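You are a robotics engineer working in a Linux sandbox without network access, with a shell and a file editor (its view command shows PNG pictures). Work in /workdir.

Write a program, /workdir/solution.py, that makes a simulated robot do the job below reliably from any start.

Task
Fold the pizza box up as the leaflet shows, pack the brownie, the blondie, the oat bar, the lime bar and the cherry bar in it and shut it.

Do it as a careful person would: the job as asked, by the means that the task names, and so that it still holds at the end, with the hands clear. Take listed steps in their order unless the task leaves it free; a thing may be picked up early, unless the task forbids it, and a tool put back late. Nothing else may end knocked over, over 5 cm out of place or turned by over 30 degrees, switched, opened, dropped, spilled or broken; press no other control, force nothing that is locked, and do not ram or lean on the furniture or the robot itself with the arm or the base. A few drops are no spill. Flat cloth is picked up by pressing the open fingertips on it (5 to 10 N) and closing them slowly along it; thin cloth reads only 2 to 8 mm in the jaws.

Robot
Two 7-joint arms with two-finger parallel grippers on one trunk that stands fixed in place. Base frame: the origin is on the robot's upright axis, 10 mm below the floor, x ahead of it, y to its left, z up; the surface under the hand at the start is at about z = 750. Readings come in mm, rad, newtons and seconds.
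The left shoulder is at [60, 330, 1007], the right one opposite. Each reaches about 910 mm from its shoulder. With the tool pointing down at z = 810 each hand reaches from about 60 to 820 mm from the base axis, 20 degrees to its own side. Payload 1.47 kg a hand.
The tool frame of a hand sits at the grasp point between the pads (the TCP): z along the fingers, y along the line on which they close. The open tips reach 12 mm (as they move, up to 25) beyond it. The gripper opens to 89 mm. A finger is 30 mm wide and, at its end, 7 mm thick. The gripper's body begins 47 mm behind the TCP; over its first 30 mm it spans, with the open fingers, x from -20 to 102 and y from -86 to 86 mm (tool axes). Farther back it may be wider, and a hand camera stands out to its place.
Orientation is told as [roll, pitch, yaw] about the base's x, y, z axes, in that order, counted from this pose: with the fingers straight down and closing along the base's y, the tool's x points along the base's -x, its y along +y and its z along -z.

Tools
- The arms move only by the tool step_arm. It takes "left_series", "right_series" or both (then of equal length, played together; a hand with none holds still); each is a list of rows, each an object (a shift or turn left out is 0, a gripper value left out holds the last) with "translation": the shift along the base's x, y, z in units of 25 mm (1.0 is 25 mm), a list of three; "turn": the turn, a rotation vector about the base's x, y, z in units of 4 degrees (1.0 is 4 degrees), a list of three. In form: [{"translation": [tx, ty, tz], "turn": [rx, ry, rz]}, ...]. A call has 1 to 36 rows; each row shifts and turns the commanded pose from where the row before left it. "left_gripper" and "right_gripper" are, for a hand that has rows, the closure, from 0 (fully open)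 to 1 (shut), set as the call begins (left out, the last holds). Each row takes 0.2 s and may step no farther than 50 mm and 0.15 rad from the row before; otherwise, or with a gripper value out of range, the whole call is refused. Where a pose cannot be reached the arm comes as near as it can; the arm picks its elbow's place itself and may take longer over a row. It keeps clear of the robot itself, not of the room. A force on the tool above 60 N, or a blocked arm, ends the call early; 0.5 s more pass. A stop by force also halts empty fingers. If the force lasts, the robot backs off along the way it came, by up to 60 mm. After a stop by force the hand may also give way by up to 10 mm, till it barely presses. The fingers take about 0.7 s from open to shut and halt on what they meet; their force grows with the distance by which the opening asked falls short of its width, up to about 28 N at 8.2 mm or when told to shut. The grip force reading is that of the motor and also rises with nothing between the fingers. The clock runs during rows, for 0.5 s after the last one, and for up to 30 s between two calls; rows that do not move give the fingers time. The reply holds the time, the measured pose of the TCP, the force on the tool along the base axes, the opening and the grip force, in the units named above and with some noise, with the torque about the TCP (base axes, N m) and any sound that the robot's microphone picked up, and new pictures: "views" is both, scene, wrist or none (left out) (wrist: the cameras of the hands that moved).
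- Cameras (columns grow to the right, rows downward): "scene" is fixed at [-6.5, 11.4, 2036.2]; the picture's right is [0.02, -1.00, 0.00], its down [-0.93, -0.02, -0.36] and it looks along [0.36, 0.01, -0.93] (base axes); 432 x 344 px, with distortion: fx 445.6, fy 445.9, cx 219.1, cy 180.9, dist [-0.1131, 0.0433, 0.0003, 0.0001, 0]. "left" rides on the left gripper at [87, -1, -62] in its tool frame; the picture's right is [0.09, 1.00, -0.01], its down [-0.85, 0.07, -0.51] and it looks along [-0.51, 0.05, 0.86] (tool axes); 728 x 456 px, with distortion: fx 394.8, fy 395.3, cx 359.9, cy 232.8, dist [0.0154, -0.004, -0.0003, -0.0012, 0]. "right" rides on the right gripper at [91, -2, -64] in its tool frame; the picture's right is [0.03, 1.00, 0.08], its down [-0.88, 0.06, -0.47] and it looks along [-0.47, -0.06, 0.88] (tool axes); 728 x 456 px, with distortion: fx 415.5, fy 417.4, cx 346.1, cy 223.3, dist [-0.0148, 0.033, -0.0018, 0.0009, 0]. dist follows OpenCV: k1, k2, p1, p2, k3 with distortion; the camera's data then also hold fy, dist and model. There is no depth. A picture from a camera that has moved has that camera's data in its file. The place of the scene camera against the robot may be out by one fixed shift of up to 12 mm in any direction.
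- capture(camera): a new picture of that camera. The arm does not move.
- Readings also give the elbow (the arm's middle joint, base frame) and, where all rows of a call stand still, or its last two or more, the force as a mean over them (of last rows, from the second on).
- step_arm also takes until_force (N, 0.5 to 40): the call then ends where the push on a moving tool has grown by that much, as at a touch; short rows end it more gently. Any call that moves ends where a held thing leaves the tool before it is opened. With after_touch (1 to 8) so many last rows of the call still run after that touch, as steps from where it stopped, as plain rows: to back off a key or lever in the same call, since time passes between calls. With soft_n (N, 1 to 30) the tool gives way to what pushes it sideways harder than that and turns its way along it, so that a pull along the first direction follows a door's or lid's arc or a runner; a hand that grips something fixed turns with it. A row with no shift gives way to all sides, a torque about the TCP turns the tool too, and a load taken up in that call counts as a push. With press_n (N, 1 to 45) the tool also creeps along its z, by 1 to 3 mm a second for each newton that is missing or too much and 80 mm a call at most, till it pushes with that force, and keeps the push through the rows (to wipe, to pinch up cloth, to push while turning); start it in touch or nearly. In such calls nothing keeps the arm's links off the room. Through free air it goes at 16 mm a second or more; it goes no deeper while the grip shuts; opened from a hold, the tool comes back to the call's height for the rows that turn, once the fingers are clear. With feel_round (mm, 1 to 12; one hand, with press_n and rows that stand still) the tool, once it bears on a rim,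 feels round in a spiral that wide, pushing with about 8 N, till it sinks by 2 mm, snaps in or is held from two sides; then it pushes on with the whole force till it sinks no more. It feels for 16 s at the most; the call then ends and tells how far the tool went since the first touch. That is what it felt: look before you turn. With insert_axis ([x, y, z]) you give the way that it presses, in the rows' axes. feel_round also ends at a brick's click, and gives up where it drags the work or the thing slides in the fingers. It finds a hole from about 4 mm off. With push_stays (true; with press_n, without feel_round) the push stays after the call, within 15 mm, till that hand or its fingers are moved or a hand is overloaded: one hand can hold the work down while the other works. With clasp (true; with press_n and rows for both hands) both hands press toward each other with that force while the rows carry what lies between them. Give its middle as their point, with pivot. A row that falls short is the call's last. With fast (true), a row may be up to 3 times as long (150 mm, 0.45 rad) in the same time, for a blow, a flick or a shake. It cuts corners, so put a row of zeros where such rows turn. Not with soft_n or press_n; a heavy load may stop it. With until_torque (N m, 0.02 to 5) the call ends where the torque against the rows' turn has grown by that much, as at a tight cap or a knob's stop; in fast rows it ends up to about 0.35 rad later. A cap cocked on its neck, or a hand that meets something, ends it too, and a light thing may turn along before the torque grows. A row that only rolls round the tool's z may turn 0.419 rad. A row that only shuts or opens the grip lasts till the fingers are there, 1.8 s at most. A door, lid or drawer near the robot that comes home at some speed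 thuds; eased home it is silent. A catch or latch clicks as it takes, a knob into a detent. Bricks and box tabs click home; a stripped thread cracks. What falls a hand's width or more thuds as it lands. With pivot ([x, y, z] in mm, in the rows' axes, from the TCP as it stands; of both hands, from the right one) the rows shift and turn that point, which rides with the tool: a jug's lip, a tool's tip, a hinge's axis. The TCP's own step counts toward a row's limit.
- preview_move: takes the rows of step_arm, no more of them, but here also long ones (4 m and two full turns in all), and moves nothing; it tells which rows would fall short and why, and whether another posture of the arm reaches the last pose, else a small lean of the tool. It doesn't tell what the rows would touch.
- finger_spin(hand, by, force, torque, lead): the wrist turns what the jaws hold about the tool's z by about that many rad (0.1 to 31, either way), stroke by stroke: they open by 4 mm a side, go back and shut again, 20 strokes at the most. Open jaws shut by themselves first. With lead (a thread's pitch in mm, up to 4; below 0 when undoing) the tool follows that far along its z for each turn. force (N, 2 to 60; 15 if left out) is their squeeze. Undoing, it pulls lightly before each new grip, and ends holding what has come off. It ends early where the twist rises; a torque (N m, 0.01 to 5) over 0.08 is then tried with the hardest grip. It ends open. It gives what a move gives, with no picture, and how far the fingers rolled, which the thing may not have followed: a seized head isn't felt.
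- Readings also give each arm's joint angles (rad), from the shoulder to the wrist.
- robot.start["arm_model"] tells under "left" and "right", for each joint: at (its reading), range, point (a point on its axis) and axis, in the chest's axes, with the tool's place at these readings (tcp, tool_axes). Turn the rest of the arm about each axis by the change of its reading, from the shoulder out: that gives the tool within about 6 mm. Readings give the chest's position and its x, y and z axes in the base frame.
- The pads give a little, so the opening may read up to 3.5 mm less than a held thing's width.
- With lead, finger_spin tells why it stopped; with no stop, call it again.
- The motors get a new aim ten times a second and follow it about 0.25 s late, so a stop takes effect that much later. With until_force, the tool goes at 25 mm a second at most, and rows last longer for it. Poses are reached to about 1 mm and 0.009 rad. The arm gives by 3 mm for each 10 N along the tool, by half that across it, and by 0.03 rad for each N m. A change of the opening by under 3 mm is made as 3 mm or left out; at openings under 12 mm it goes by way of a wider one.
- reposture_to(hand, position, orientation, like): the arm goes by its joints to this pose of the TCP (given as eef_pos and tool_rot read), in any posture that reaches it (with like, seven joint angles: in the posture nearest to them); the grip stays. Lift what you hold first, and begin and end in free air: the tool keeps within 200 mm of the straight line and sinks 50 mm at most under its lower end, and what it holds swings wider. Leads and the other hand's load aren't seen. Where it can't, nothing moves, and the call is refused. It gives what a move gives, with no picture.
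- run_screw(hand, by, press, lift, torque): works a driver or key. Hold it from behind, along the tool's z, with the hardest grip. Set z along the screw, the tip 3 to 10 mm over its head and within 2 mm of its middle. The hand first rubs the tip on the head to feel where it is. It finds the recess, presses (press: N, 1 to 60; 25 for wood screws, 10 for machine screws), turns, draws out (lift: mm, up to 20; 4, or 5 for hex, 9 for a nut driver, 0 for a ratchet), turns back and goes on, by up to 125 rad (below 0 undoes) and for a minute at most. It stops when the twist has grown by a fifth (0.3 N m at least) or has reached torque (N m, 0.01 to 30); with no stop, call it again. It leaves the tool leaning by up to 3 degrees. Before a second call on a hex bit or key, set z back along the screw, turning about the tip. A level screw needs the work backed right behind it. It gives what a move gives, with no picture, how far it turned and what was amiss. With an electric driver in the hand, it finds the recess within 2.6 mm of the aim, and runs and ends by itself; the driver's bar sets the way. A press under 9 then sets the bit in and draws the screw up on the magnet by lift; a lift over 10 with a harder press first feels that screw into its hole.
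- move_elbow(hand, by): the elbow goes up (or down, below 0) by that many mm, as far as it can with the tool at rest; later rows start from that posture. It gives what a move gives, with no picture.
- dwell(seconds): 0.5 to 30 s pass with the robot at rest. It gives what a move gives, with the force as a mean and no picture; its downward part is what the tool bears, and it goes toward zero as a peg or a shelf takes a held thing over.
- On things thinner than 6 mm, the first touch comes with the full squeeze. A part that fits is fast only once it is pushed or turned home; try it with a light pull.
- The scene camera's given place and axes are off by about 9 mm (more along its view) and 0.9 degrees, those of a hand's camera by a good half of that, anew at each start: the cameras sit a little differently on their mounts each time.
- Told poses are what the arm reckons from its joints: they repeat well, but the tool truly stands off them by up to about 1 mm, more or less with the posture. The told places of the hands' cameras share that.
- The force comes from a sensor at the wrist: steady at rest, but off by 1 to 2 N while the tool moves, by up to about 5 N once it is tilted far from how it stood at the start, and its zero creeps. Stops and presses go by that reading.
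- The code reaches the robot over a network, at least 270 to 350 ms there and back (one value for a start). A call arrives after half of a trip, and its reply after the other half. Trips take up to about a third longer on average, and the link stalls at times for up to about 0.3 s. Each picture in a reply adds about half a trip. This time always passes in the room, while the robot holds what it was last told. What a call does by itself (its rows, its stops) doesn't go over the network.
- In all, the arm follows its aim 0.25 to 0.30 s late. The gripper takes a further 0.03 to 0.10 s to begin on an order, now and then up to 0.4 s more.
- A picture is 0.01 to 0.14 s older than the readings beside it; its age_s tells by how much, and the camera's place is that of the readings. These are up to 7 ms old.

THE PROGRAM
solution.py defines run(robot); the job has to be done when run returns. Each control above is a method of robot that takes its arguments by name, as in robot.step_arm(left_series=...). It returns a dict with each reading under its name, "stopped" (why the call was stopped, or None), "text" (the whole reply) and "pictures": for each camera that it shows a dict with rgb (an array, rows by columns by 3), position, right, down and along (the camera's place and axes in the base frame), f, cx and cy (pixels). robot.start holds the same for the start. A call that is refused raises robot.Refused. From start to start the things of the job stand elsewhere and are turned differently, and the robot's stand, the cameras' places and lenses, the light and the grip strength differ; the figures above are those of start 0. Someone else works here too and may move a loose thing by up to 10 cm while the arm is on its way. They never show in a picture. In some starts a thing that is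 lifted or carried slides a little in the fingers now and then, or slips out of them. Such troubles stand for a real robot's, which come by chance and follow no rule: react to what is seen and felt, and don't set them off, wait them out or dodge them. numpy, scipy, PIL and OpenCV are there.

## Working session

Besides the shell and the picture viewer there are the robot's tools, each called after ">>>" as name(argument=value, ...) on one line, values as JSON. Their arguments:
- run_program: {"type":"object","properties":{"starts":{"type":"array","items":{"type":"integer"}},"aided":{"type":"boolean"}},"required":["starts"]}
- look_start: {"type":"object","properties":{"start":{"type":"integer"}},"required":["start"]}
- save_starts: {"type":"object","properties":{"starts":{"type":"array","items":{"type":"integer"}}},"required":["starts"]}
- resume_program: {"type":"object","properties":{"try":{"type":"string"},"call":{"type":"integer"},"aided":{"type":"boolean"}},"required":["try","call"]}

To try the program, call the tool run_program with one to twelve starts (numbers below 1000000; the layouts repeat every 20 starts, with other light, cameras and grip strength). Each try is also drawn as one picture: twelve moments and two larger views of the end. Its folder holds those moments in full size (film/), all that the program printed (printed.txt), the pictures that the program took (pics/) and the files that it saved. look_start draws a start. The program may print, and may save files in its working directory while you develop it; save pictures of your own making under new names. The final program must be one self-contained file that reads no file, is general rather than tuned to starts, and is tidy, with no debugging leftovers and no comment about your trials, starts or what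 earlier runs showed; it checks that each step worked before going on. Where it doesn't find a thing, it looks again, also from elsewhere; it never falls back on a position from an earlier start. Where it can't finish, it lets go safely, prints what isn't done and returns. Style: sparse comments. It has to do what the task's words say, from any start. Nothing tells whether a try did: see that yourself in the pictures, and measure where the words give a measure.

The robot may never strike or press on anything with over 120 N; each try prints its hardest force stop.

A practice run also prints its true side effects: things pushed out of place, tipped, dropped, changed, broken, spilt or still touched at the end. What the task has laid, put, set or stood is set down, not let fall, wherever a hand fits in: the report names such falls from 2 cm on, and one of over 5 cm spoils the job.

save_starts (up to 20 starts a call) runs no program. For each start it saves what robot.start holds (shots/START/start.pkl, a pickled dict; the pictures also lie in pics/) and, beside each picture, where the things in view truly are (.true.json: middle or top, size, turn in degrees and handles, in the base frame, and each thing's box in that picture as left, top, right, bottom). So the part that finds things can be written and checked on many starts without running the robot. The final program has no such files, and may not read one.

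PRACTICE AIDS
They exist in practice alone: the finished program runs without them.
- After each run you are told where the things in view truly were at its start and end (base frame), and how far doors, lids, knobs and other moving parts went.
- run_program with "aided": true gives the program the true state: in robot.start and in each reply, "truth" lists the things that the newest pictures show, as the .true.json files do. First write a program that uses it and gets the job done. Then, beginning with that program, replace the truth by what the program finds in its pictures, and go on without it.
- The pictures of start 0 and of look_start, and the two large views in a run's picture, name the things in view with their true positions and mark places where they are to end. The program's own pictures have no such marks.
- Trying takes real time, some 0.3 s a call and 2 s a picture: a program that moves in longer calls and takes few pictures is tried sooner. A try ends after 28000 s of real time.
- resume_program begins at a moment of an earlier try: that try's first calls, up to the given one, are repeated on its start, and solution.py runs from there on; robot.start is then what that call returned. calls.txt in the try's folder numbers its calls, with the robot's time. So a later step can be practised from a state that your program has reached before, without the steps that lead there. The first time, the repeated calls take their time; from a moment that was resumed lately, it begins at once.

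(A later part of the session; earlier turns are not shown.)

>>> run_program(starts=[158,159,160,161,162,163,164,165,166,167])

```text
start 158: the program ran to its end; ended at 1178 s after 566 calls; force stops 0; side effects: none; picture: runs/161_start158/film.png
truly, at the start (base frame, mm): pizza box middle [444.0, 9.0, 741.0], turned 3.0 degrees; brownie middle [672.0, -146.0, 763.0], turned -33.0 degrees; pizza box inside top [443.0, 11.0, 743.0], turned 3.0 degrees; blondie middle [670.0, -40.0, 763.0], turned 66.0 degrees; oat bar middle [669.0, 34.0, 763.0], turned -86.0 degrees; lime bar middle [677.0, 117.0, 763.0], turned 170.0 degrees; cherry bar middle [684.0, -231.0, 763.0], turned -169.0 degrees; pizza box inner wall middle [451.0, -161.0, 741.0], turned to 0.0 degrees (shut 90.0, open 0.0); pizza box wall top middle [450.0, -134.0, 741.0], turned to -0.0 degrees (shut 90.0, open 0.0); pizza box front wall middle [449.0, -107.0, 741.0], turned to -0.0 degrees (shut 90.0, open 0.0); pizza box back wall middle [438.0, 125.0, 741.0], turned to -0.0 degrees (shut 90.0, open 0.0); pizza box right front ear middle [559.0, -103.0, 741.0], turned to -0.0 degrees (shut 90.0, open 0.0); pizza box right back ear middle [549.0, 129.0, 741.0], turned to 0.0 degrees (shut 90.0, open 0.0); pizza box lid middle [433.0, 235.0, 741.0], turned to 0.0 degrees (shut 90.0, open 0.0); pizza box left back ear middle [328.0, 119.0, 741.0], turned to 0.0 degrees (shut 90.0, open 0.0); pizza box left front ear middle [339.0, -113.0, 741.0], turned to -0.0 degrees (shut 90.0, open 0.0)
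truly, at the end (base frame, mm): pizza box middle [438.0, -25.0, 741.0], turned 6.0 degrees; pizza box inside top [438.0, -23.0, 743.0], turned 6.0 degrees; pizza box wall top middle [448.0, -113.0, 789.0], turned to 93.7 degrees (shut 90.0, open 0.0); pizza box front wall middle [448.0, -116.0, 766.0], turned to 89.4 degrees (shut 90.0, open 0.0); pizza box inner wall middle [447.0, -109.0, 765.0], turned to 85.5 degrees (shut 90.0, open 0.0); pizza box lid flap middle [447.0, -104.0, 763.0], turned to 85.1 degrees (shut 90.0, open 0.0); pizza box lid middle [438.0, -18.0, 786.0], turned to 94.6 degrees (shut 90.0, open 0.0); pizza box right lid wing middle [516.0, -12.0, 768.0], turned to 100.1 degrees (shut 90.0, open 0.0); pizza box left lid wing middle [360.0, -29.0, 768.0], turned to 100.0 degrees (shut 90.0, open 0.0); pizza box right side middle [524.0, -15.0, 766.0], turned to 91.5 degrees (shut 90.0, open 0.0); pizza box left side middle [352.0, -34.0, 766.0], turned to 90.4 degrees (shut 90.0, open 0.0); pizza box back wall middle [428.0, 67.0, 766.0], turned to 87.6 degrees (shut 90.0, open 0.0); marble slab middle [673.0, -39.0, 746.0], turned 90.0 degrees; pulp strainer middle [371.0, -444.0, 752.0], turned -60.0 degrees; spouted juice bowl middle [615.0, -509.0, 770.0], turned -40.0 degrees
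truly, parts that move: pizza box inner wall turns from 90 (shut) to 0 (open) degrees: 0 at the start, 0 to 109 on the way, 85.5 at the end; pizza box wall top turns from 90 (shut) to 0 (open) degrees: -0 at the start, -0 to 95 on the way, 93.7 at the end; pizza box front wall turns from 90 (shut) to 0 (open) degrees: -0 at the start, -0 to 91.4 on the way, 89.4 at the end; pizza box back wall turns from 90 (shut) to 0 (open) degrees: -0 at the start, -0.2 to 90.8 on the way, 87.6 at the end; pizza box right front ear turns from 90 (shut) to 0 (open) degrees: -0 at the start, -78.9 to 171.4 on the way, 89.6 at the end; pizza box right back ear turns from 90 (shut) to 0 (open) degrees: 0 at the start, -78.9 to 172 on the way, 92.6 at the end; pizza box lid turns from 90 (shut) to 0 (open) degrees: 0 at the start, 0 to 94.6 on the way, 94.6 at the end; pizza box left back ear turns from 90 (shut) to 0 (open) degrees: 0 at the start, -78.9 to 169.9 on the way, 92.1 at the end
The box is folded, packed and shut.

start 159: the program ran to its end; ended at 1232 s after 560 calls; force stops 0; side effects: none; picture: runs/161_start159/film.png
truly, at the start (base frame, mm): pizza box middle [533.0, -1.0, 732.0], turned -1.0 degrees; brownie middle [764.0, -23.0, 754.0], turned 59.0 degrees; pizza box inside top [533.0, 1.0, 734.0], turned -1.0 degrees; blondie middle [750.0, -201.0, 753.0], turned 141.0 degrees; oat bar middle [764.0, -105.0, 753.0], turned -43.0 degrees; lime bar middle [766.0, 156.0, 753.0], turned 101.0 degrees; cherry bar middle [763.0, 57.0, 753.0], turned 147.0 degrees; pizza box left front ear middle [420.0, -115.0, 732.0], turned to -0.0 degrees (shut 90.0, open 0.0); pizza box inner wall middle [529.0, -171.0, 732.0], turned to 0.0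 degrees (shut 90.0, open 0.0); pizza box wall top middle [530.0, -144.0, 732.0], turned to -0.0 degrees (shut 90.0, open 0.0); pizza box front wall middle [530.0, -116.0, 732.0], turned to -0.0 degrees (shut 90.0, open 0.0); pizza box left back ear middle [425.0, 117.0, 732.0], turned to 0.0 degrees (shut 90.0, open 0.0); pizza box left lid wing middle [438.0, 231.0, 732.0], turned to 0.0 degrees (shut 90.0, open 0.0); pizza box left side middle [422.0, 2.0, 732.0], turned to 0.0 degrees (shut 90.0, open 0.0); pizza box back wall middle [536.0, 115.0, 732.0], turned to -0.0 degrees (shut 90.0, open 0.0); pizza box lid middle [538.0, 226.0, 732.0], turned to 0.0 degrees (shut 90.0, open 0.0)
truly, at the end (base frame, mm): pizza box middle [469.0, -7.0, 732.0], turned 7.0 degrees; pizza box inside top [468.0, -5.0, 734.0], turned 7.0 degrees; pizza box wall top middle [480.0, -94.0, 780.0], turned to 94.3 degrees (shut 90.0, open 0.0); pizza box front wall middle [480.0, -98.0, 756.0], turned to 89.4 degrees (shut 90.0, open 0.0); pizza box inner wall middle [479.0, -91.0, 756.0], turned to 84.9 degrees (shut 90.0, open 0.0); pizza box lid flap middle [479.0, -86.0, 754.0], turned to 85.0 degrees (shut 90.0, open 0.0); pizza box lid middle [468.0, 0.0, 777.0], turned to 94.6 degrees (shut 90.0, open 0.0); pizza box left lid wing middle [390.0, -12.0, 758.0], turned to 99.5 degrees (shut 90.0, open 0.0); pizza box right lid wing middle [546.0, 8.0, 758.0], turned to 99.7 degrees (shut 90.0, open 0.0); pizza box left side middle [383.0, -18.0, 756.0], turned to 90.8 degrees (shut 90.0, open 0.0); pizza box right side middle [554.0, 4.0, 756.0], turned to 91.5 degrees (shut 90.0, open 0.0); pizza box back wall middle [457.0, 85.0, 756.0], turned to 87.6 degrees (shut 90.0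, open 0.0); marble slab middle [759.0, -17.0, 736.0], turned -90.0 degrees; pulp strainer middle [487.0, -492.0, 743.0], turned -49.0 degrees
truly, parts that move: pizza box left front ear turns from 90 (shut) to 0 (open) degrees: -0 at the start, -78.9 to 171.5 on the way, 89.6 at the end; pizza box inner wall turns from 90 (shut) to 0 (open) degrees: 0 at the start, 0 to 108.4 on the way, 84.9 at the end; pizza box wall top turns from 90 (shut) to 0 (open) degrees: -0 at the start, -0 to 97.8 on the way, 94.3 at the end; pizza box front wall turns from 90 (shut) to 0 (open) degrees: -0 at the start, -0 to 91.3 on the way, 89.4 at the end; pizza box left back ear turns from 90 (shut) to 0 (open) degrees: 0 at the start, -78.9 to 170 on the way, 89.5 at the end; pizza box left lid wing turns from 90 (shut) to 0 (open) degrees: 0 at the start, -0.1 to 172 on the way, 99.5 at the end; pizza box left side turns from 90 (shut) to 0 (open) degrees: 0 at the start, 0 to 161.3 on the way, 90.8 at the end; pizza box back wall turns from 90 (shut) to 0 (open) degrees: -0 at the start, -0.2 to 90.7 on the way, 87.6 at the end
The box is folded, packed and shut.

start 160: the program ran to its end; ended at 1371 s after 617 calls; force stops 0; side effects: none; picture: runs/161_start160/film.png
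truly, at the start (base frame, mm): pizza box middle [399.0, 26.0, 751.0], turned 6.0 degrees; brownie middle [606.0, -131.0, 773.0], turned 163.0 degrees; pizza box inside top [399.0, 28.0, 753.0], turned 6.0 degrees; blondie middle [589.0, -47.0, 774.0], turned 0.0 degrees; oat bar middle [603.0, 47.0, 773.0], turned 12.0 degrees; lime bar middle [606.0, -191.0, 773.0], turned 77.0 degrees; cherry bar middle [594.0, -268.0, 773.0], turned -38.0 degrees; pizza box back wall middle [387.0, 141.0, 751.0], turned to -0.0 degrees (shut 90.0, open 0.0); pizza box inner wall middle [417.0, -143.0, 751.0], turned to 0.0 degrees (shut 90.0, open 0.0); pizza box right back ear middle [497.0, 153.0, 751.0], turned to 0.0 degrees (shut 90.0, open 0.0); pizza box wall top middle [415.0, -116.0, 751.0], turned to -0.0 degrees (shut 90.0, open 0.0); pizza box lid middle [375.0, 251.0, 751.0], turned to 0.0 degrees (shut 90.0, open 0.0); pulp strainer middle [365.0, -404.0, 762.0], turned -53.0 degrees; pizza box right lid wing middle [475.0, 265.0, 751.0], turned to 0.0 degrees (shut 90.0, open 0.0); marble slab middle [603.0, -119.0, 756.0], turned -91.0 degrees; spouted juice bowl middle [603.0, -447.0, 778.0], turned -45.0 degrees
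truly, at the end (base frame, mm): pizza box inside top [386.0, 3.0, 753.0], turned -16.0 degrees; pizza box wall top middle [360.0, -83.0, 799.0], turned to 93.7 degrees (shut 90.0, open 0.0); pizza box front wall middle [360.0, -86.0, 775.0], turned to 89.4 degrees (shut 90.0, open 0.0); pizza box inner wall middle [362.0, -80.0, 775.0], turned to 85.5 degrees (shut 90.0, open 0.0); pizza box lid flap middle [363.0, -75.0, 773.0], turned to 85.2 degrees (shut 90.0, open 0.0); pizza box lid middle [387.0, 8.0, 796.0], turned to 94.5 degrees (shut 90.0, open 0.0); pizza box right lid wing middle [462.0, -16.0, 777.0], turned to 100.2 degrees (shut 90.0, open 0.0); pizza box left lid wing middle [311.0, 28.0, 777.0], turned to 100.3 degrees (shut 90.0, open 0.0); pizza box right side middle [468.0, -23.0, 775.0], turned to 91.5 degrees (shut 90.0, open 0.0); pizza box left side middle [303.0, 26.0, 775.0], turned to 91.5 degrees (shut 90.0, open 0.0); pizza box back wall middle [412.0, 91.0, 775.0], turned to 87.6 degrees (shut 90.0, open 0.0); marble slab middle [603.0, -119.0, 756.0], turned -91.0 degrees; pulp strainer middle [365.0, -404.0, 762.0], turned -53.0 degrees; box leaflet middle [794.0, 91.0, 882.0], turned -88.0 degrees; spouted juice bowl middle [603.0, -447.0, 778.0], turned -45.0 degrees
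truly, parts that move: pizza box back wall turns from 90 (shut) to 0 (open) degrees: -0 at the start, -0.1 to 91.1 on the way, 87.6 at the end; pizza box inner wall turns from 90 (shut) to 0 (open) degrees: 0 at the start, 0 to 105.9 on the way, 85.5 at the end; pizza box right back ear turns from 90 (shut) to 0 (open) degrees: 0 at the start, -78.9 to 170 on the way, 92.4 at the end; pizza box wall top turns from 90 (shut) to 0 (open) degrees: -0 at the start, -0 to 95.9 on the way, 93.7 at the end; pizza box lid turns from 90 (shut) to 0 (open) degrees: 0 at the start, -0.1 to 94.5 on the way, 94.5 at the end; pizza box right lid wing turns from 90 (shut) to 0 (open) degrees: 0 at the start, 0 to 172 on the way, 100.2 at the end; pizza box right front ear turns from 90 (shut) to 0 (open) degrees: -0 at the start, -78.9 to 108.5 on the way, 89.6 at the end; pizza box front wall turns from 90 (shut) to 0 (open) degrees: -0 at the start, -0.1 to 91.2 on the way, 89.4 at the end
crease the wings: the near wing stands at 0 degrees
The box is folded, packed and shut.

start 161: the program ran to its end; ended at 1271 s after 595 calls; force stops 0; side effects: none; picture: runs/161_start161/film.png
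truly, at the start (base frame, mm): pizza box middle [460.0, -171.0, 744.0], turned 29.0 degrees; brownie middle [628.0, -67.0, 766.0], turned 58.0 degrees; pizza box inside top [459.0, -169.0, 745.0], turned 29.0 degrees; blondie middle [602.0, 72.0, 765.0], turned 26.0 degrees; oat bar middle [655.0, -141.0, 765.0], turned 152.0 degrees; lime bar middle [612.0, 2.0, 766.0], turned 169.0 degrees; cherry bar middle [575.0, 146.0, 766.0], turned 109.0 degrees; pizza box left side middle [362.0, -224.0, 744.0], turned to 0.0 degrees (shut 90.0, open 0.0); pizza box left front ear middle [419.0, -327.0, 744.0], turned to -0.0 degrees (shut 90.0, open 0.0); pizza box right lid wing middle [438.0, 79.0, 744.0], turned to 0.0 degrees (shut 90.0, open 0.0); pizza box lid middle [351.0, 28.0, 744.0], turned to 0.0 degrees (shut 90.0, open 0.0); pizza box front wall middle [515.0, -272.0, 744.0], turned to -0.0 degrees (shut 90.0, open 0.0); pizza box lid flap middle [300.0, 121.0, 744.0], turned to 0.0 degrees (shut 90.0, open 0.0); pizza box left back ear middle [307.0, -123.0, 744.0], turned to 0.0 degrees (shut 90.0, open 0.0); pizza box wall top middle [528.0, -296.0, 744.0], turned to -0.0 degrees (shut 90.0, open 0.0); pizza box back wall middle [404.0, -69.0, 744.0], turned to -0.0 degrees (shut 90.0, open 0.0)
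truly, at the end (base frame, mm): pizza box middle [372.0, -106.0, 744.0], turned 2.0 degrees; pizza box inside top [372.0, -104.0, 745.0], turned 2.0 degrees; pizza box wall top middle [375.0, -195.0, 792.0], turned to 93.3 degrees (shut 90.0, open 0.0); pizza box front wall middle [375.0, -198.0, 768.0], turned to 89.4 degrees (shut 90.0, open 0.0); pizza box inner wall middle [375.0, -191.0, 768.0], turned to 85.9 degrees (shut 90.0, open 0.0); pizza box lid flap middle [374.0, -186.0, 766.0], turned to 85.2 degrees (shut 90.0, open 0.0); pizza box lid middle [371.0, -99.0, 789.0], turned to 94.5 degrees (shut 90.0, open 0.0); pizza box right lid wing middle [450.0, -99.0, 770.0], turned to 100.2 degrees (shut 90.0, open 0.0); pizza box left lid wing middle [293.0, -104.0, 770.0], turned to 99.8 degrees (shut 90.0, open 0.0); pizza box right side middle [457.0, -103.0, 768.0], turned to 91.5 degrees (shut 90.0, open 0.0); pizza box left side middle [286.0, -109.0, 768.0], turned to 90.9 degrees (shut 90.0, open 0.0); pizza box back wall middle [368.0, -14.0, 768.0], turned to 87.6 degrees (shut 90.0, open 0.0); pulp strainer middle [399.0, -541.0, 755.0], turned -63.0 degrees; marble slab middle [614.0, 9.0, 749.0], turned -76.0 degrees
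truly, parts that move: pizza box left side turns from 90 (shut) to 0 (open) degrees: 0 at the start, 0 to 161.3 on the way, 90.9 at the end; pizza box left front ear turns from 90 (shut) to 0 (open) degrees: -0 at the start, -78.9 to 171.9 on the way, 89.6 at the end; pizza box right lid wing turns from 90 (shut) to 0 (open) degrees: 0 at the start, 0 to 172 on the way, 100.2 at the end; pizza box lid turns from 90 (shut) to 0 (open) degrees: 0 at the start, -0.2 to 94.5 on the way, 94.5 at the end; pizza box front wall turns from 90 (shut) to 0 (open) degrees: -0 at the start, -0 to 91.2 on the way, 89.4 at the end; pizza box lid flap turns from 90 (shut) to 0 (open) degrees: 0 at the start, 0 to 101.1 on the way, 85.2 at the end; pizza box left back ear turns from 90 (shut) to 0 (open) degrees: 0 at the start, -78.9 to 170.8 on the way, 92 at the end; pizza box wall top turns from 90 (shut) to 0 (open) degrees: -0 at the start, -0.1 to 95.1 on the way, 93.3 at the end
pack bar 3: stopped in row 8 (right hand): the held thing left the tool; the commanded pose is now the measured one
The box is folded, packed and shut.

start 162: the program ran to its end; ended at 1318 s after 601 calls; force stops 0; side effects: none; picture: runs/161_start162/film.png
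truly, at the start (base frame, mm): pizza box middle [469.0, -78.0, 736.0], turned 33.0 degrees; brownie middle [740.0, -176.0, 758.0], turned -33.0 degrees; pizza box inside top [468.0, -76.0, 738.0], turned 33.0 degrees; blondie middle [679.0, 179.0, 758.0], turned 122.0 degrees; oat bar middle [708.0, 3.0, 758.0], turned 78.0 degrees; lime bar middle [697.0, 80.0, 757.0], turned -48.0 degrees; cherry bar middle [718.0, -89.0, 757.0], turned 27.0 degrees; pizza box right lid wing middle [426.0, 169.0, 736.0], turned to 0.0 degrees (shut 90.0, open 0.0); pizza box lid middle [344.0, 111.0, 736.0], turned to 0.0 degrees (shut 90.0, open 0.0); pizza box right back ear middle [497.0, 79.0, 736.0], turned to 0.0 degrees (shut 90.0, open 0.0); pizza box lid flap middle [285.0, 199.0, 736.0], turned to 0.0 degrees (shut 90.0, open 0.0); pizza box left front ear middle [441.0, -237.0, 736.0], turned to -0.0 degrees (shut 90.0, open 0.0); pizza box back wall middle [405.0, 19.0, 736.0], turned to -0.0 degrees (shut 90.0, open 0.0); pizza box left side middle [376.0, -139.0, 736.0], turned to 0.0 degrees (shut 90.0, open 0.0); pizza box front wall middle [532.0, -174.0, 736.0], turned to -0.0 degrees (shut 90.0, open 0.0); pizza box left lid wing middle [258.0, 58.0, 736.0], turned to 0.0 degrees (shut 90.0, open 0.0)
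truly, at the end (base frame, mm): pizza box inside top [441.0, -33.0, 738.0], turned 9.0 degrees; pizza box wall top middle [456.0, -122.0, 784.0], turned to 94.1 degrees (shut 90.0, open 0.0); pizza box front wall middle [456.0, -125.0, 761.0], turned to 89.4 degrees (shut 90.0, open 0.0); pizza box inner wall middle [455.0, -118.0, 760.0], turned to 85.1 degrees (shut 90.0, open 0.0); pizza box lid flap middle [454.0, -114.0, 758.0], turned to 85.2 degrees (shut 90.0, open 0.0); pizza box lid middle [440.0, -28.0, 781.0], turned to 94.5 degrees (shut 90.0, open 0.0); pizza box right lid wing middle [518.0, -17.0, 763.0], turned to 100.3 degrees (shut 90.0, open 0.0); pizza box right side middle [526.0, -21.0, 761.0], turned to 91.5 degrees (shut 90.0, open 0.0); pizza box left lid wing middle [363.0, -43.0, 763.0], turned to 100.2 degrees (shut 90.0, open 0.0); pizza box left side middle [356.0, -49.0, 761.0], turned to 90.9 degrees (shut 90.0, open 0.0); pizza box back wall middle [426.0, 57.0, 761.0], turned to 87.7 degrees (shut 90.0, open 0.0); marble slab middle [710.0, -6.0, 741.0], turned -81.0 degrees; pulp strainer middle [508.0, -554.0, 748.0], turned -118.0 degrees
truly, parts that move: pizza box right lid wing turns from 90 (shut) to 0 (open) degrees: 0 at the start, 0 to 172 on the way, 100.3 at the end; pizza box lid turns from 90 (shut) to 0 (open) degrees: 0 at the start, -0.5 to 94.5 on the way, 94.5 at the end; pizza box right back ear turns from 90 (shut) to 0 (open) degrees: 0 at the start, -78.9 to 170.7 on the way, 92.5 at the end; pizza box lid flap turns from 90 (shut) to 0 (open) degrees: 0 at the start, 0 to 102.3 on the way, 85.2 at the end; pizza box left front ear turns from 90 (shut) to 0 (open) degrees: -0 at the start, -78.9 to 172 on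 the way, 89.6 at the end; pizza box back wall turns from 90 (shut) to 0 (open) degrees: -0 at the start, -0.2 to 90.8 on the way, 87.7 at the end; pizza box left side turns from 90 (shut) to 0 (open) degrees: 0 at the start, 0 to 161.1 on the way, 90.9 at the end; pizza box front wall turns from 90 (shut) to 0 (open) degrees: -0 at the start, -0 to 91.3 on the way, 89.4 at the end
crease the wings: stopped in row 1 (left hand): the force on the tool changed by as much as was asked; the commanded pose now lies on the row's line, as far along as the tool got
The box is folded, packed and shut.

start 163: the program ran to its end; ended at 1685 s after 755 calls; force stops 5, the hardest at 80 N; side effects: none; picture: runs/161_start163/film.png
truly, at the start (base frame, mm): pizza box middle [453.0, 86.0, 738.0], turned -15.0 degrees; brownie middle [616.0, -50.0, 759.0], turned -84.0 degrees; pizza box inside top [454.0, 88.0, 740.0], turned -15.0 degrees; blondie middle [644.0, 83.0, 760.0], turned -101.0 degrees; oat bar middle [624.0, 21.0, 761.0], turned -117.0 degrees; lime bar middle [598.0, -127.0, 760.0], turned 127.0 degrees; cherry bar middle [664.0, 147.0, 760.0], turned 91.0 degrees; pizza box inner wall middle [409.0, -78.0, 738.0], turned to 0.0 degrees (shut 90.0, open 0.0); pizza box wall top middle [416.0, -52.0, 738.0], turned to -0.0 degrees (shut 90.0, open 0.0); pizza box front wall middle [423.0, -26.0, 738.0], turned to -0.0 degrees (shut 90.0, open 0.0); pizza box right front ear middle [530.0, -56.0, 738.0], turned to -0.0 degrees (shut 90.0, open 0.0); pizza box back wall middle [483.0, 198.0, 738.0], turned to -0.0 degrees (shut 90.0, open 0.0); pizza box left back ear middle [376.0, 226.0, 738.0], turned to 0.0 degrees (shut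 90.0, open 0.0); pizza box left lid wing middle [415.0, 334.0, 738.0], turned to 0.0 degrees (shut 90.0, open 0.0); pizza box lid middle [511.0, 305.0, 738.0], turned to 0.0 degrees (shut 90.0, open 0.0); pizza box left side middle [346.0, 115.0, 738.0], turned to 0.0 degrees (shut 90.0, open 0.0)
truly, at the end (base frame, mm): pizza box middle [406.0, 84.0, 738.0], turned 0.0 degrees; brownie middle [437.0, 92.0, 750.0], turned 89.0 degrees; pizza box inside top [406.0, 86.0, 740.0], turned 0.0 degrees; blondie middle [435.0, 41.0, 751.0], turned -90.0 degrees; oat bar middle [404.0, 143.0, 752.0], turned 179.0 degrees; lime bar middle [374.0, 91.0, 751.0], turned 0.0 degrees; cherry bar middle [374.0, 40.0, 751.0], turned 90.0 degrees; pizza box lid flap middle [406.0, 136.0, 956.0], turned to 15.5 degrees (shut 90.0, open 0.0); pizza box lid middle [406.0, 176.0, 858.0], turned to 56.2 degrees (shut 90.0, open 0.0); pizza box right lid wing middle [485.0, 157.0, 855.0], turned to 100.2 degrees (shut 90.0, open 0.0); pizza box left lid wing middle [328.0, 158.0, 855.0], turned to 102.9 degrees (shut 90.0, open 0.0); pizza box wall top middle [405.0, -4.0, 786.0], turned to 92.9 degrees (shut 90.0, open 0.0); pizza box front wall middle [405.0, -7.0, 762.0], turned to 89.4 degrees (shut 90.0, open 0.0); pizza box inner wall middle [405.0, 0.0, 762.0], turned to 86.2 degrees (shut 90.0, open 0.0); pizza box right back ear middle [465.0, 170.0, 761.0], turned to 95.0 degrees (shut 90.0, open 0.0); pizza box back wall middle [406.0, 191.0, 758.0], turned to 53.2 degrees (shut 90.0, open 0.0)
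truly, parts that move: pizza box inner wall turns from 90 (shut) to 0 (open) degrees: 0 at the start, 0 to 108.4 on the way, 86.2 at the end; pizza box wall top turns from 90 (shut) to 0 (open) degrees: -0 at the start, -0 to 95 on the way, 92.9 at the end; pizza box front wall turns from 90 (shut) to 0 (open) degrees: -0 at the start, -0 to 91.3 on the way, 89.4 at the end; pizza box right front ear turns from 90 (shut) to 0 (open) degrees: -0 at the start, -78.9 to 171.3 on the way, 89.6 at the end; pizza box back wall turns from 90 (shut) to 0 (open) degrees: -0 at the start, -0.2 to 90.7 on the way, 53.2 at the end; pizza box left back ear turns from 90 (shut) to 0 (open) degrees: 0 at the start, -78.9 to 170.6 on the way, 96.4 at the end; pizza box left lid wing turns from 90 (shut) to 0 (open) degrees: 0 at the start, 0 to 172 on the way, 102.9 at the end; pizza box lid turns from 90 (shut) to 0 (open) degrees: 0 at the start, 0 to 88.6 on the way, 56.2 at the end
fold the wings in: stopped in row 11 (right hand): the force on the tool passed its limit at 60 N (the readings are from after the stop); the commanded pose is now the measured one
shut the lid: the lid is not flush with the walls
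shut the lid: stopped in row 36 (left hand): the force on the tool passed its limit at 74 N (the readings are from after the stop); the commanded pose is now the measured one
shut the lid: stopped in row 36 (left hand): the force on the tool passed its limit at 78 N (the readings are from after the stop); the commanded pose is now the measured one
shut the lid: stopped in row 36 (left hand): the force on the tool passed its limit at 80 N (the readings are from after the stop); the commanded pose is now the measured one
shut the lid: stopped in row 36 (left hand): the force on the tool passed its limit at 74 N (the readings are from after the stop); the commanded pose is now the measured one
Not done: shut the lid

start 164: the program ran to its end; ended at 1242 s after 559 calls; force stops 0; side effects: none; picture: runs/161_start164/film.png
truly, at the start (base frame, mm): pizza box middle [467.0, -139.0, 741.0], turned 6.0 degrees; brownie middle [702.0, 136.0, 762.0], turned -11.0 degrees; pizza box inside top [467.0, -137.0, 742.0], turned 6.0 degrees; blondie middle [706.0, -161.0, 762.0], turned -38.0 degrees; oat bar middle [693.0, -96.0, 762.0], turned 16.0 degrees; lime bar middle [695.0, -16.0, 762.0], turned 156.0 degrees; cherry bar middle [703.0, 58.0, 762.0], turned 120.0 degrees; pizza box inner wall middle [485.0, -308.0, 741.0], turned to 0.0 degrees (shut 90.0, open 0.0); pizza box wall top middle [482.0, -281.0, 741.0], turned to -0.0 degrees (shut 90.0, open 0.0); pizza box front wall middle [480.0, -254.0, 741.0], turned to -0.0 degrees (shut 90.0, open 0.0); pizza box lid middle [443.0, 86.0, 741.0], turned to 0.0 degrees (shut 90.0, open 0.0); pizza box lid flap middle [432.0, 192.0, 741.0], turned to 0.0 degrees (shut 90.0, open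 0.0); pizza box left front ear middle [370.0, -267.0, 741.0], turned to -0.0 degrees (shut 90.0, open 0.0); pizza box right front ear middle [590.0, -244.0, 741.0], turned to -0.0 degrees (shut 90.0, open 0.0); pizza box right lid wing middle [543.0, 100.0, 741.0], turned to 0.0 degrees (shut 90.0, open 0.0); pizza box left lid wing middle [343.0, 79.0, 741.0], turned to 0.0 degrees (shut 90.0, open 0.0)
truly, at the end (base frame, mm): pizza box middle [415.0, -44.0, 741.0], turned 3.0 degrees; pizza box inside top [415.0, -43.0, 742.0], turned 3.0 degrees; pizza box wall top middle [420.0, -133.0, 789.0], turned to 93.2 degrees (shut 90.0, open 0.0); pizza box front wall middle [420.0, -136.0, 765.0], turned to 89.4 degrees (shut 90.0, open 0.0); pizza box inner wall middle [420.0, -129.0, 765.0], turned to 86.0 degrees (shut 90.0, open 0.0); pizza box lid flap middle [420.0, -124.0, 763.0], turned to 85.0 degrees (shut 90.0, open 0.0); pizza box lid middle [415.0, -37.0, 785.0], turned to 94.6 degrees (shut 90.0, open 0.0); pizza box right lid wing middle [494.0, -36.0, 767.0], turned to 99.2 degrees (shut 90.0, open 0.0); pizza box right side middle [501.0, -40.0, 765.0], turned to 91.5 degrees (shut 90.0, open 0.0); pizza box left lid wing middle [336.0, -44.0, 767.0], turned to 99.3 degrees (shut 90.0, open 0.0); pizza box left side middle [329.0, -49.0, 765.0], turned to 91.5 degrees (shut 90.0, open 0.0); pizza box back wall middle [410.0, 48.0, 765.0], turned to 87.5 degrees (shut 90.0, open 0.0); pulp strainer middle [440.0, -488.0, 753.0], turned -63.0 degrees; marble slab middle [700.0, -6.0, 745.0], turned -88.0 degrees; spouted juice bowl middle [616.0, -502.0, 768.0], turned -99.0 degrees
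truly, parts that move: pizza box inner wall turns from 90 (shut) to 0 (open) degrees: 0 at the start, 0 to 109 on the way, 86 at the end; pizza box wall top turns from 90 (shut) to 0 (open) degrees: -0 at the start, -0 to 94.7 on the way, 93.2 at the end; pizza box front wall turns from 90 (shut) to 0 (open) degrees: -0 at the start, -0 to 91.3 on the way, 89.4 at the end; pizza box lid turns from 90 (shut) to 0 (open) degrees: 0 at the start, -1.1 to 94.6 on the way, 94.6 at the end; pizza box lid flap turns from 90 (shut) to 0 (open) degrees: 0 at the start, 0 to 98.7 on the way, 85 at the end; pizza box left front ear turns from 90 (shut) to 0 (open) degrees: -0 at the start, -78.9 to 172 on the way, 89.6 at the end; pizza box right front ear turns from 90 (shut) to 0 (open) degrees: -0 at the start, -78.9 to 169.5 on the way, 89.6 at the end; pizza box right lid wing turns from 90 (shut) to 0 (open) degrees: 0 at the start, 0 to 172 on the way, 99.2 at the end
The box is folded, packed and shut.

start 165: the program ran to its end; ended at 1225 s after 567 calls; force stops 0; side effects: none; picture: runs/161_start165/film.png
truly, at the start (base frame, mm): pizza box middle [408.0, -58.0, 739.0], turned 2.0 degrees; brownie middle [610.0, 66.0, 762.0], turned 61.0 degrees; pizza box inside top [408.0, -56.0, 741.0], turned 2.0 degrees; blondie middle [625.0, 136.0, 761.0], turned -109.0 degrees; oat bar middle [617.0, -12.0, 762.0], turned 44.0 degrees; lime bar middle [610.0, -92.0, 761.0], turned -44.0 degrees; cherry bar middle [609.0, -167.0, 761.0], turned 113.0 degrees; pizza box inner wall middle [413.0, -228.0, 739.0], turned to 0.0 degrees (shut 90.0, open 0.0); pizza box wall top middle [412.0, -201.0, 739.0], turned to -0.0 degrees (shut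 90.0, open 0.0); pizza box right front ear middle [522.0, -172.0, 739.0], turned to -0.0 degrees (shut 90.0, open 0.0); pizza box front wall middle [411.0, -173.0, 739.0], turned to -0.0 degrees (shut 90.0, open 0.0); pizza box left front ear middle [301.0, -178.0, 739.0], turned to -0.0 degrees (shut 90.0, open 0.0); pizza box right side middle [519.0, -55.0, 739.0], turned to 0.0 degrees (shut 90.0, open 0.0); pizza box lid middle [402.0, 169.0, 739.0], turned to 0.0 degrees (shut 90.0, open 0.0); pizza box right lid wing middle [503.0, 174.0, 739.0], turned to 0.0 degrees (shut 90.0, open 0.0); pizza box back wall middle [405.0, 58.0, 739.0], turned to -0.0 degrees (shut 90.0, open 0.0)
truly, at the end (base frame, mm): pizza box inside top [397.0, -42.0, 741.0], turned -2.0 degrees; pizza box wall top middle [393.0, -132.0, 787.0], turned to 93.7 degrees (shut 90.0, open 0.0); pizza box front wall middle [393.0, -135.0, 763.0], turned to 89.4 degrees (shut 90.0, open 0.0); pizza box inner wall middle [393.0, -128.0, 763.0], turned to 85.5 degrees (shut 90.0, open 0.0); pizza box lid flap middle [393.0, -123.0, 761.0], turned to 85.0 degrees (shut 90.0, open 0.0); pizza box lid middle [397.0, -36.0, 784.0], turned to 94.6 degrees (shut 90.0, open 0.0); pizza box right lid wing middle [476.0, -42.0, 765.0], turned to 99.4 degrees (shut 90.0, open 0.0); pizza box left lid wing middle [318.0, -36.0, 765.0], turned to 99.2 degrees (shut 90.0, open 0.0); pizza box right side middle [482.0, -47.0, 763.0], turned to 91.5 degrees (shut 90.0, open 0.0); pizza box left side middle [311.0, -40.0, 763.0], turned to 91.2 degrees (shut 90.0, open 0.0); pizza box back wall middle [400.0, 49.0, 763.0], turned to 87.5 degrees (shut 90.0, open 0.0); marble slab middle [617.0, -17.0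, 744.0], turned -91.0 degrees; box leaflet middle [803.0, -53.0, 870.0], turned -94.0 degrees
truly, parts that move: pizza box inner wall turns from 90 (shut) to 0 (open) degrees: 0 at the start, 0 to 107.8 on the way, 85.5 at the end; pizza box wall top turns from 90 (shut) to 0 (open) degrees: -0 at the start, -0 to 97.3 on the way, 93.7 at the end; pizza box right front ear turns from 90 (shut) to 0 (open) degrees: -0 at the start, -78.9 to 171.8 on the way, 89.6 at the end; pizza box front wall turns from 90 (shut) to 0 (open) degrees: -0 at the start, -0 to 91.4 on the way, 89.4 at the end; pizza box left front ear turns from 90 (shut) to 0 (open) degrees: -0 at the start, -78.9 to 171.8 on the way, 89.6 at the end; pizza box right side turns from 90 (shut) to 0 (open) degrees: 0 at the start, 0 to 161.7 on the way, 91.5 at the end; pizza box lid turns from 90 (shut) to 0 (open) degrees: 0 at the start, -1 to 94.6 on the way, 94.6 at the end; pizza box right lid wing turns from 90 (shut) to 0 (open) degrees: 0 at the start, 0 to 172 on the way, 99.4 at the end
The box is folded, packed and shut.

start 166: the program ran to its end; ended at 1201 s after 566 calls; force stops 0; side effects: none; picture: runs/161_start166/film.png
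truly, at the start (base frame, mm): pizza box middle [460.0, -27.0, 734.0], turned 0.0 degrees; brownie middle [668.0, -16.0, 755.0], turned -3.0 degrees; pizza box inside top [460.0, -25.0, 736.0], turned 0.0 degrees; blondie middle [692.0, -168.0, 755.0], turned 16.0 degrees; oat bar middle [666.0, 146.0, 755.0], turned 142.0 degrees; lime bar middle [681.0, 62.0, 756.0], turned 172.0 degrees; cherry bar middle [694.0, -77.0, 756.0], turned 20.0 degrees; pizza box inner wall middle [459.0, -197.0, 734.0], turned to 0.0 degrees (shut 90.0, open 0.0); pizza box wall top middle [459.0, -170.0, 734.0], turned to -0.0 degrees (shut 90.0, open 0.0); pizza box front wall middle [459.0, -143.0, 734.0], turned to -0.0 degrees (shut 90.0, open 0.0); pizza box right front ear middle [570.0, -145.0, 734.0], turned to -0.0 degrees (shut 90.0, open 0.0); pizza box lid middle [462.0, 199.0, 734.0], turned to 0.0 degrees (shut 90.0, open 0.0); pizza box back wall middle [461.0, 89.0, 734.0], turned to -0.0 degrees (shut 90.0, open 0.0); pizza box left lid wing middle [362.0, 203.0, 734.0], turned to 0.0 degrees (shut 90.0, open 0.0); pizza box left back ear middle [351.0, 89.0, 734.0], turned to 0.0 degrees (shut 90.0, open 0.0); pizza box right lid wing middle [563.0, 202.0, 734.0], turned to 0.0 degrees (shut 90.0, open 0.0)
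truly, at the end (base frame, mm): pizza box inside top [422.0, -34.0, 736.0], turned 2.0 degrees; pizza box wall top middle [426.0, -124.0, 782.0], turned to 93.6 degrees (shut 90.0, open 0.0); pizza box front wall middle [426.0, -127.0, 758.0], turned to 89.4 degrees (shut 90.0, open 0.0); pizza box inner wall middle [425.0, -120.0, 758.0], turned to 85.5 degrees (shut 90.0, open 0.0); pizza box lid flap middle [425.0, -116.0, 756.0], turned to 85.1 degrees (shut 90.0, open 0.0); pizza box lid middle [422.0, -29.0, 779.0], turned to 94.6 degrees (shut 90.0, open 0.0); pizza box right lid wing middle [501.0, -28.0, 760.0], turned to 99.6 degrees (shut 90.0, open 0.0); pizza box right side middle [508.0, -32.0, 758.0], turned to 91.5 degrees (shut 90.0, open 0.0); pizza box left lid wing middle [343.0, -34.0, 760.0], turned to 100.1 degrees (shut 90.0, open 0.0); pizza box left side middle [336.0, -39.0, 758.0], turned to 91.5 degrees (shut 90.0, open 0.0); pizza box back wall middle [418.0, 57.0, 758.0], turned to 87.6 degrees (shut 90.0, open 0.0); pulp strainer middle [410.0, -476.0, 745.0], turned -91.0 degrees; marble slab middle [678.0, -3.0, 738.0], turned -87.0 degrees; drip dish middle [309.0, -557.0, 741.0], turned -141.0 degrees
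truly, parts that move: pizza box inner wall turns from 90 (shut) to 0 (open) degrees: 0 at the start, 0 to 108.5 on the way, 85.5 at the end; pizza box wall top turns from 90 (shut) to 0 (open) degrees: -0 at the start, -0 to 95 on the way, 93.6 at the end; pizza box front wall turns from 90 (shut) to 0 (open) degrees: -0 at the start, -0 to 91.3 on the way, 89.4 at the end; pizza box right front ear turns from 90 (shut) to 0 (open) degrees: -0 at the start, -78.9 to 170.6 on the way, 89.6 at the end; pizza box lid turns from 90 (shut) to 0 (open) degrees: 0 at the start, -1 to 94.6 on the way, 94.6 at the end; pizza box back wall turns from 90 (shut) to 0 (open) degrees: -0 at the start, -0.2 to 90.7 on the way, 87.6 at the end; pizza box left lid wing turns from 90 (shut) to 0 (open) degrees: 0 at the start, 0 to 172 on the way, 100.1 at the end; pizza box left back ear turns from 90 (shut) to 0 (open) degrees: 0 at the start, -78.9 to 169 on the way, 90.1 at the end
The box is folded, packed and shut.

start 167: the program ran to its end; ended at 1340 s after 614 calls; force stops 2, the hardest at 60 N; side effects: none; picture: runs/161_start167/film.png
truly, at the start (base frame, mm): pizza box middle [508.0, -131.0, 734.0], turned 8.0 degrees; brownie middle [712.0, -173.0, 757.0], turned -176.0 degrees; pizza box inside top [508.0, -130.0, 736.0], turned 8.0 degrees; blondie middle [716.0, -4.0, 756.0], turned -161.0 degrees; oat bar middle [740.0, 178.0, 757.0], turned -12.0 degrees; lime bar middle [731.0, 68.0, 757.0], turned -147.0 degrees; cherry bar middle [709.0, -84.0, 757.0], turned 53.0 degrees; pizza box wall top middle [528.0, -273.0, 734.0], turned to -0.0 degrees (shut 90.0, open 0.0); pizza box front wall middle [524.0, -246.0, 734.0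], turned to -0.0 degrees (shut 90.0, open 0.0); pizza box inner wall middle [531.0, -300.0, 734.0], turned to 0.0 degrees (shut 90.0, open 0.0); pizza box right front ear middle [634.0, -233.0, 734.0], turned to -0.0 degrees (shut 90.0, open 0.0); pizza box right side middle [618.0, -116.0, 734.0], turned to 0.0 degrees (shut 90.0, open 0.0); pizza box left front ear middle [415.0, -263.0, 734.0], turned to -0.0 degrees (shut 90.0, open 0.0); pizza box left side middle [398.0, -147.0, 734.0], turned to 0.0 degrees (shut 90.0, open 0.0); pizza box back wall middle [492.0, -17.0, 734.0], turned to -0.0 degrees (shut 90.0, open 0.0); pizza box right back ear middle [602.0, -2.0, 734.0], turned to 0.0 degrees (shut 90.0, open 0.0)
truly, at the end (base frame, mm): pizza box inside top [470.0, -18.0, 736.0], turned -2.0 degrees; pizza box wall top middle [467.0, -109.0, 782.0], turned to 93.9 degrees (shut 90.0, open 0.0); pizza box front wall middle [467.0, -112.0, 759.0], turned to 89.4 degrees (shut 90.0, open 0.0); pizza box inner wall middle [467.0, -105.0, 758.0], turned to 85.3 degrees (shut 90.0, open 0.0); pizza box lid flap middle [467.0, -100.0, 756.0], turned to 85.0 degrees (shut 90.0, open 0.0); pizza box lid middle [470.0, -13.0, 779.0], turned to 94.6 degrees (shut 90.0, open 0.0); pizza box right lid wing middle [549.0, -18.0, 761.0], turned to 99.1 degrees (shut 90.0, open 0.0); pizza box right side middle [556.0, -23.0, 759.0], turned to 91.4 degrees (shut 90.0, open 0.0); pizza box left lid wing middle [392.0, -13.0, 761.0], turned to 101.7 degrees (shut 90.0, open 0.0); pizza box left side middle [384.0, -17.0, 759.0], turned to 91.3 degrees (shut 90.0, open 0.0); pizza box back wall middle [473.0, 73.0, 759.0], turned to 87.6 degrees (shut 90.0, open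 0.0); marble slab middle [721.0, -5.0, 739.0], turned -96.0 degrees; pulp strainer middle [432.0, -494.0, 746.0], turned -128.0 degrees
truly, parts that move: pizza box wall top turns from 90 (shut) to 0 (open) degrees: -0 at the start, -0 to 95 on the way, 93.9 at the end; pizza box front wall turns from 90 (shut) to 0 (open) degrees: -0 at the start, -0 to 91.4 on the way, 89.4 at the end; pizza box inner wall turns from 90 (shut) to 0 (open) degrees: 0 at the start, 0 to 107 on the way, 85.3 at the end; pizza box right front ear turns from 90 (shut) to 0 (open) degrees: -0 at the start, -78.9 to 172 on the way, 89.6 at the end; pizza box right side turns from 90 (shut) to 0 (open) degrees: 0 at the start, 0 to 161.6 on the way, 91.4 at the end; pizza box left front ear turns from 90 (shut) to 0 (open) degrees: -0 at the start, -78.9 to 171.6 on the way, 89.6 at the end; pizza box left side turns from 90 (shut) to 0 (open) degrees: 0 at the start, -0.3 to 161.2 on the way, 91.3 at the end; pizza box back wall turns from 90 (shut) to 0 (open) degrees: -0 at the start, -0.2 to 90.7 on the way, 87.6 at the end
fold the wings in: stopped in row 11 (right hand): the force on the tool passed its limit at 60 N (the readings are from after the stop); the commanded pose is now the measured one
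The box is folded, packed and shut.
```

```bash
cd /workdir; grep -n "def " dev/fold.py dev/scene.py; sed -n '/def fold_flap/,$p' dev/fold.py
```

```text
dev/fold.py:8:def both_of(part):
dev/fold.py:12:def on_lid(back, fold, along, depth):
dev/fold.py:21:    def __init__(self, job, hand, hinge, out, yaw, length=0.0, aside=(0, 0)):
dev/fold.py:25:    def at(self, distance, z, lean=0.0, push=(0, 0)):
dev/fold.py:32:    def give(self, push):
dev/fold.py:35:    def beside(self, z):
dev/fold.py:38:    def on_edge(self, angle, force, down=0.0, lean=2.0):
dev/fold.py:44:    def on_face(self, angle, down=0.0):
dev/fold.py:52:    def sweep(self, start, end):
dev/fold.py:55:    def push(self):
dev/fold.py:64:    def across(self, x, y, length=0.0):
dev/fold.py:67:    def from_front(self, y, length=0.0, x=0.0):
dev/fold.py:70:    def from_inside(self):
dev/fold.py:73:    def from_rear(self, y, length=0.0, x=0.0):
dev/fold.py:76:    def together(self, fingers, poses, **options):
dev/fold.py:80:    def hover(self, fingers, *names, z=90):
dev/fold.py:83:    def inspect(self, *names):
dev/fold.py:86:    def lower(self, *fingers):
dev/fold.py:92:    def press(self, finger, force, lean=10):
dev/fold.py:100:    def pin(self, hand):
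dev/fold.py:103:    def follow(self):
dev/fold.py:108:    def pry(self, panels, angle, force, holder=None):
dev/fold.py:110:        def station(t, share, down=0):
dev/fold.py:128:    def pry_pair(self, pair, names, angle):
dev/fold.py:135:    def fold_over(self, panel, holder, most, force, flat=False):
dev/fold.py:150:    def lift(self, *hands, z=90):
dev/fold.py:156:    def stations(self, front, rear):
dev/fold.py:159:    def regroup(self, front, rear):
dev/fold.py:162:    def glide(self, hold):
dev/fold.py:173:    def slide_by_ends(self):
dev/fold.py:183:    def slide_by_wall(self):
dev/fold.py:184:        def hold(z=25):
dev/fold.py:198:    def make_room(self):
dev/fold.py:210:    def front_is_flat(self):
dev/fold.py:213:    def crease_sides(self, attempt):
dev/fold.py:230:    def fold_sides(self, attempt):
dev/fold.py:241:    def turn_ear(self, hand, end, s):
dev/fold.py:242:        def pose(angle, z=9):
dev/fold.py:254:    def fold_ears(self, attempt):
dev/fold.py:272:    def square_sides(self):
dev/fold.py:278:    def crease_front(self, attempt):
dev/fold.py:301:    def stand_front(self, wall):
dev/fold.py:314:    def bend_top(self):
dev/fold.py:333:    def tuck_inner_wall(self):
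dev/fold.py:358:    def lock_front(self, attempt):
dev/fold.py:389:    def lid_height(self):
dev/fold.py:392:    def lift_by_wing(self):
dev/fold.py:405:    def hoist(self, back, *angles):
dev/fold.py:411:    def crease_wings(self, attempt):
dev/fold.py:426:    def raise_back(self, attempt):
dev/fold.py:459:    def fold_flap(self, attempt):
dev/fold.py:481:    def fold_wings(self, attempt):
dev/fold.py:494:    def nudge(self, finger):
dev/fold.py:507:    def swing_lid(self):
dev/fold.py:511:        def behind(back, fold, radius=156):
dev/fold.py:516:        def on_top(gape, radius, lean, force):
dev/fold.py:519:        def rock(*gapes):
dev/fold.py:568:    def lid_is_open(self):
dev/fold.py:571:    def shut_lid(self, attempt):
dev/scene.py:10:    def __init__(self, robot):
dev/scene.py:17:    def look(self, cameras=None, tray=None):
dev/scene.py:21:    def withdraw(self):
dev/scene.py:32:    def overview(self, attempt):
dev/scene.py:42:    def recover(self, attempt):
dev/scene.py:48:    def find_blank(self, views):
dev/scene.py:61:    def feel_table(self):
dev/scene.py:73:    def survey(self, attempt):
dev/scene.py:99:    def align(self, view):
dev/scene.py:111:    def locate(self, *names, doubt=0.0):
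dev/scene.py:120:    def approach(self, station, *names):
dev/scene.py:130:    def expect(self, names, least, most=180):
    def fold_flap(self, attempt):
        """Presses the lid down so that the flap lands on a leaning finger, which then folds it over."""
        a, flap, holder = self.arms, self.from_rear(FLAP_Y, 39), self.from_front(208)
        self.approach(lambda: {self.rear: flap.at(55, 130), self.front: holder.at(10, 130, 10)}, 'back')
        a.move(self.rear, flap.at(60, 60, 22))
        a.move(self.rear, flap.at(50, 20, 22), flap.at(32, 13, 22), step=8)
        self.note('die')
        a.move(self.front, holder.at(5, 60, 10), holder.at(0, 20, 10), step=8)
        a.move(self.front, holder.at(0, 8.2, 10, (0, 34)), step=3)
        a.bear(self.front, 44)
        self.note('stamped')
        a.move(self.rear, *flap.sweep(30, 90), flap.on_face(98), step=8)
        self.robot.dwell(seconds=2)
        self.note('flap')
        a.move(self.rear, *flap.sweep(50, 90)[::-1], flap.at(35, 75), step=15)
        self.lift(self.rear, z=140)
        self.lift(self.front, z=140)
        self.folds.update(flap=54)
        self.regroup((-140, 100, 140, 0), (140, 280, 140, 180))
        self.hover(self.across(WING_X, 240, 40), 'back', 'flap', z=120)
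        self.expect(['flap'], 25)

    def fold_wings(self, attempt):
        names, wings = both_of('wing'), self.across(WING_X, 240, 40)
        if attempt:
            self.regroup((-140, 100, 140, 0), (140, 280, 140, 180))
            self.hover(wings, 'back', z=120)
        for name, wing, holder in zip(names, wings, self.across(32, 240)[::-1]):
            self.fold_over(wing, holder, 170, 10)
            self.folds[name] = 101
        self.regroup((-100, -20, 150, -90), (60, 200, 150, 240))
        self.inspect('back', *names)
        self.expect(names, UPRIGHT)
        self.folds.update(dict.fromkeys(names, 101))

    def nudge(self, finger):
        """Feels for the front wall, or pushes the box a little by it; its place is then known better than by sight."""
        a = self.arms
        a.move(finger.hand, finger.at(106, 58, 27), finger.at(102, 28, 27), step=15)
        free = finger.push()[0]
        for y in range(94, 85, -2):
            a.move(finger.hand, finger.at(y, 28, 27), step=3)
            if finger.push()[0] > free + 3:
                break
        self.box.origin += self.box.axes[:, 1] * (self.box.local(a.tip(finger.hand))[1] + 106.6)
        self.note('nudged')
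        a.move(finger.hand, finger.at(104, 28, 27))

    def swing_lid(self):
        """One hand swings the lid over and stands on its hinge, the other tucks the flap in, whose spring keeps it shut."""
        a, lid, guide = self.arms, self.from_rear(0), self.from_front(0)

        def behind(back, fold, radius=156):
            lean = np.interp(back + fold, (90, 150), (22, 10))
            along = max(back + fold, 90 - lean)
            return lid.at(*(on_lid(back, fold, radius + 18, -1.5) - 18 * vec(cosd(along), sind(along))), lean)

        def on_top(gape, radius, lean, force):
            return lid.at(*on_lid(90, 90 - gape, radius, -1.5), lean, (2, force))

        def rock(*gapes):
            a.move(self.rear, *[on_top(t, 22, t, 0) + shift for t in gapes])

        self.regroup((-100, -60, 200, -90), (130, 240, 200, 200))
        self.regroup((0, -110, 150, -270), (0, 360, 150, 270))
        self.approach(lambda: {self.front: guide.at(84, 110, 20), self.rear: lid.at(350, 120)}, 'lid')
        self.nudge(guide)
        a.move(self.front, guide.at(100, 66, 20), guide.at(85, 66, 20), guide.at(85, 60, 20), step=15)
        a.settle(self.front)
        a.move(self.front, guide.at(85, 54, 20, (0, 25)), step=4)
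        a.move(self.rear, lid.at(350, 50, 22))
        a.move(self.rear, lid.at(335, 15, 22), lid.at(304, 15, 22), lid.at(298, 35, 22), step=6)
        self.note('under')
        a.move(self.rear, behind(22, 0), behind(30, 6), *[behind(b, 12) for b in (40, 50, 60, 70, 80, 89)], behind(90, 22),
               *[behind(90, t, 60 / sind(t)) for t in (25, 30, 40, 50)], step=15, swing=50)
        self.note('lid 50')
        a.both({self.front: guide.at(86, 55, 30, (0, 7)), self.rear: on_top(32, 65, 10, 2)}, step=4)
        a.move(self.rear, on_top(28, 40, 17, 4), on_top(26, 22, 23, 7), on_top(23, 22, 23, 15), step=4)
        self.note('ridge')
        a.both({self.front: guide.at(104, 58, 28), self.rear: on_top(20, 22, 20, 30)}, step=7)
        if abs(self.box.local(a.tip(self.rear))[2] - 53) > 6:
            raise Failure('the finger missed the hinge of the lid')
        a.bear(self.rear, 40)
        self.note('ridge')
        self.nudge(guide)
        shift = a.aim[self.rear] - on_top(20, 22, 20, 0)
        for deeper in (0, 2.5, 5):
            a.move(self.front, guide.at(122, 58, 12), guide.at(120, 66, -6), step=12)
            a.move(self.front, guide.at(104, 67, -6), guide.at(92, 57, -4, (3, 0)), step=4)
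            self.note('half')
            a.move(self.front, guide.at(79 - deeper, 54 + deeper / 2, 2 + 2 * deeper, (4, 0)), step=4)
            self.note('in')
            rock(18, 15, 12, 9, 6)
            self.note('gape 6')
            a.move(self.front, guide.at(100, 62, 2), guide.at(130, 90, 2), step=10)
            self.note('away')
            rock(3, 0, -3, -6)
            if self.box.local(a.tip(self.rear))[2] < 53.5:
                break
            rock(0, 6, 12, 16, 20)
        else:
            raise Failure('the flap does not go in')
        self.robot.dwell(seconds=4)
        self.note('home')
        a.move(self.rear, on_top(-3, 22, -6, 10), on_top(0, 22, -6, 0), lid.at(70, 70), step=3)
        self.note('off')
        self.folds.update(back=88, lid=94)
        self.lift(self.rear, z=250)

    def lid_is_open(self):
        return self.folds['back'] + self.folds['lid'] < 165

    def shut_lid(self, attempt):
        a, self.springy = self.arms, ['lid']
        if self.lid_is_open():
            self.swing_lid()
        else:
            self.regroup((0, -110, 150, -270), (0, 200, 250, 270))
        a.move(self.front, *[self.box.pose((0, y, z), -270) for y, z in ((-130, 110), (-55, 110), (-55, 75))], step=20)
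        touched = a.move(self.front, self.box.pose((0, -55, 38), -270), step=2, touch=True, until_force=4)
        height = self.box.local(a.tip(self.front))[2]
        self.note('pressed')
        self.lift(self.front, z=130)
        self.approach(lambda: self.stations((0, -150, 200, -270), (0, 200, 260, 270)), 'lid')
        if self.lid_is_open() or not touched or height > WALL + 6:
            raise Failure('the lid is not flush with the walls')
```

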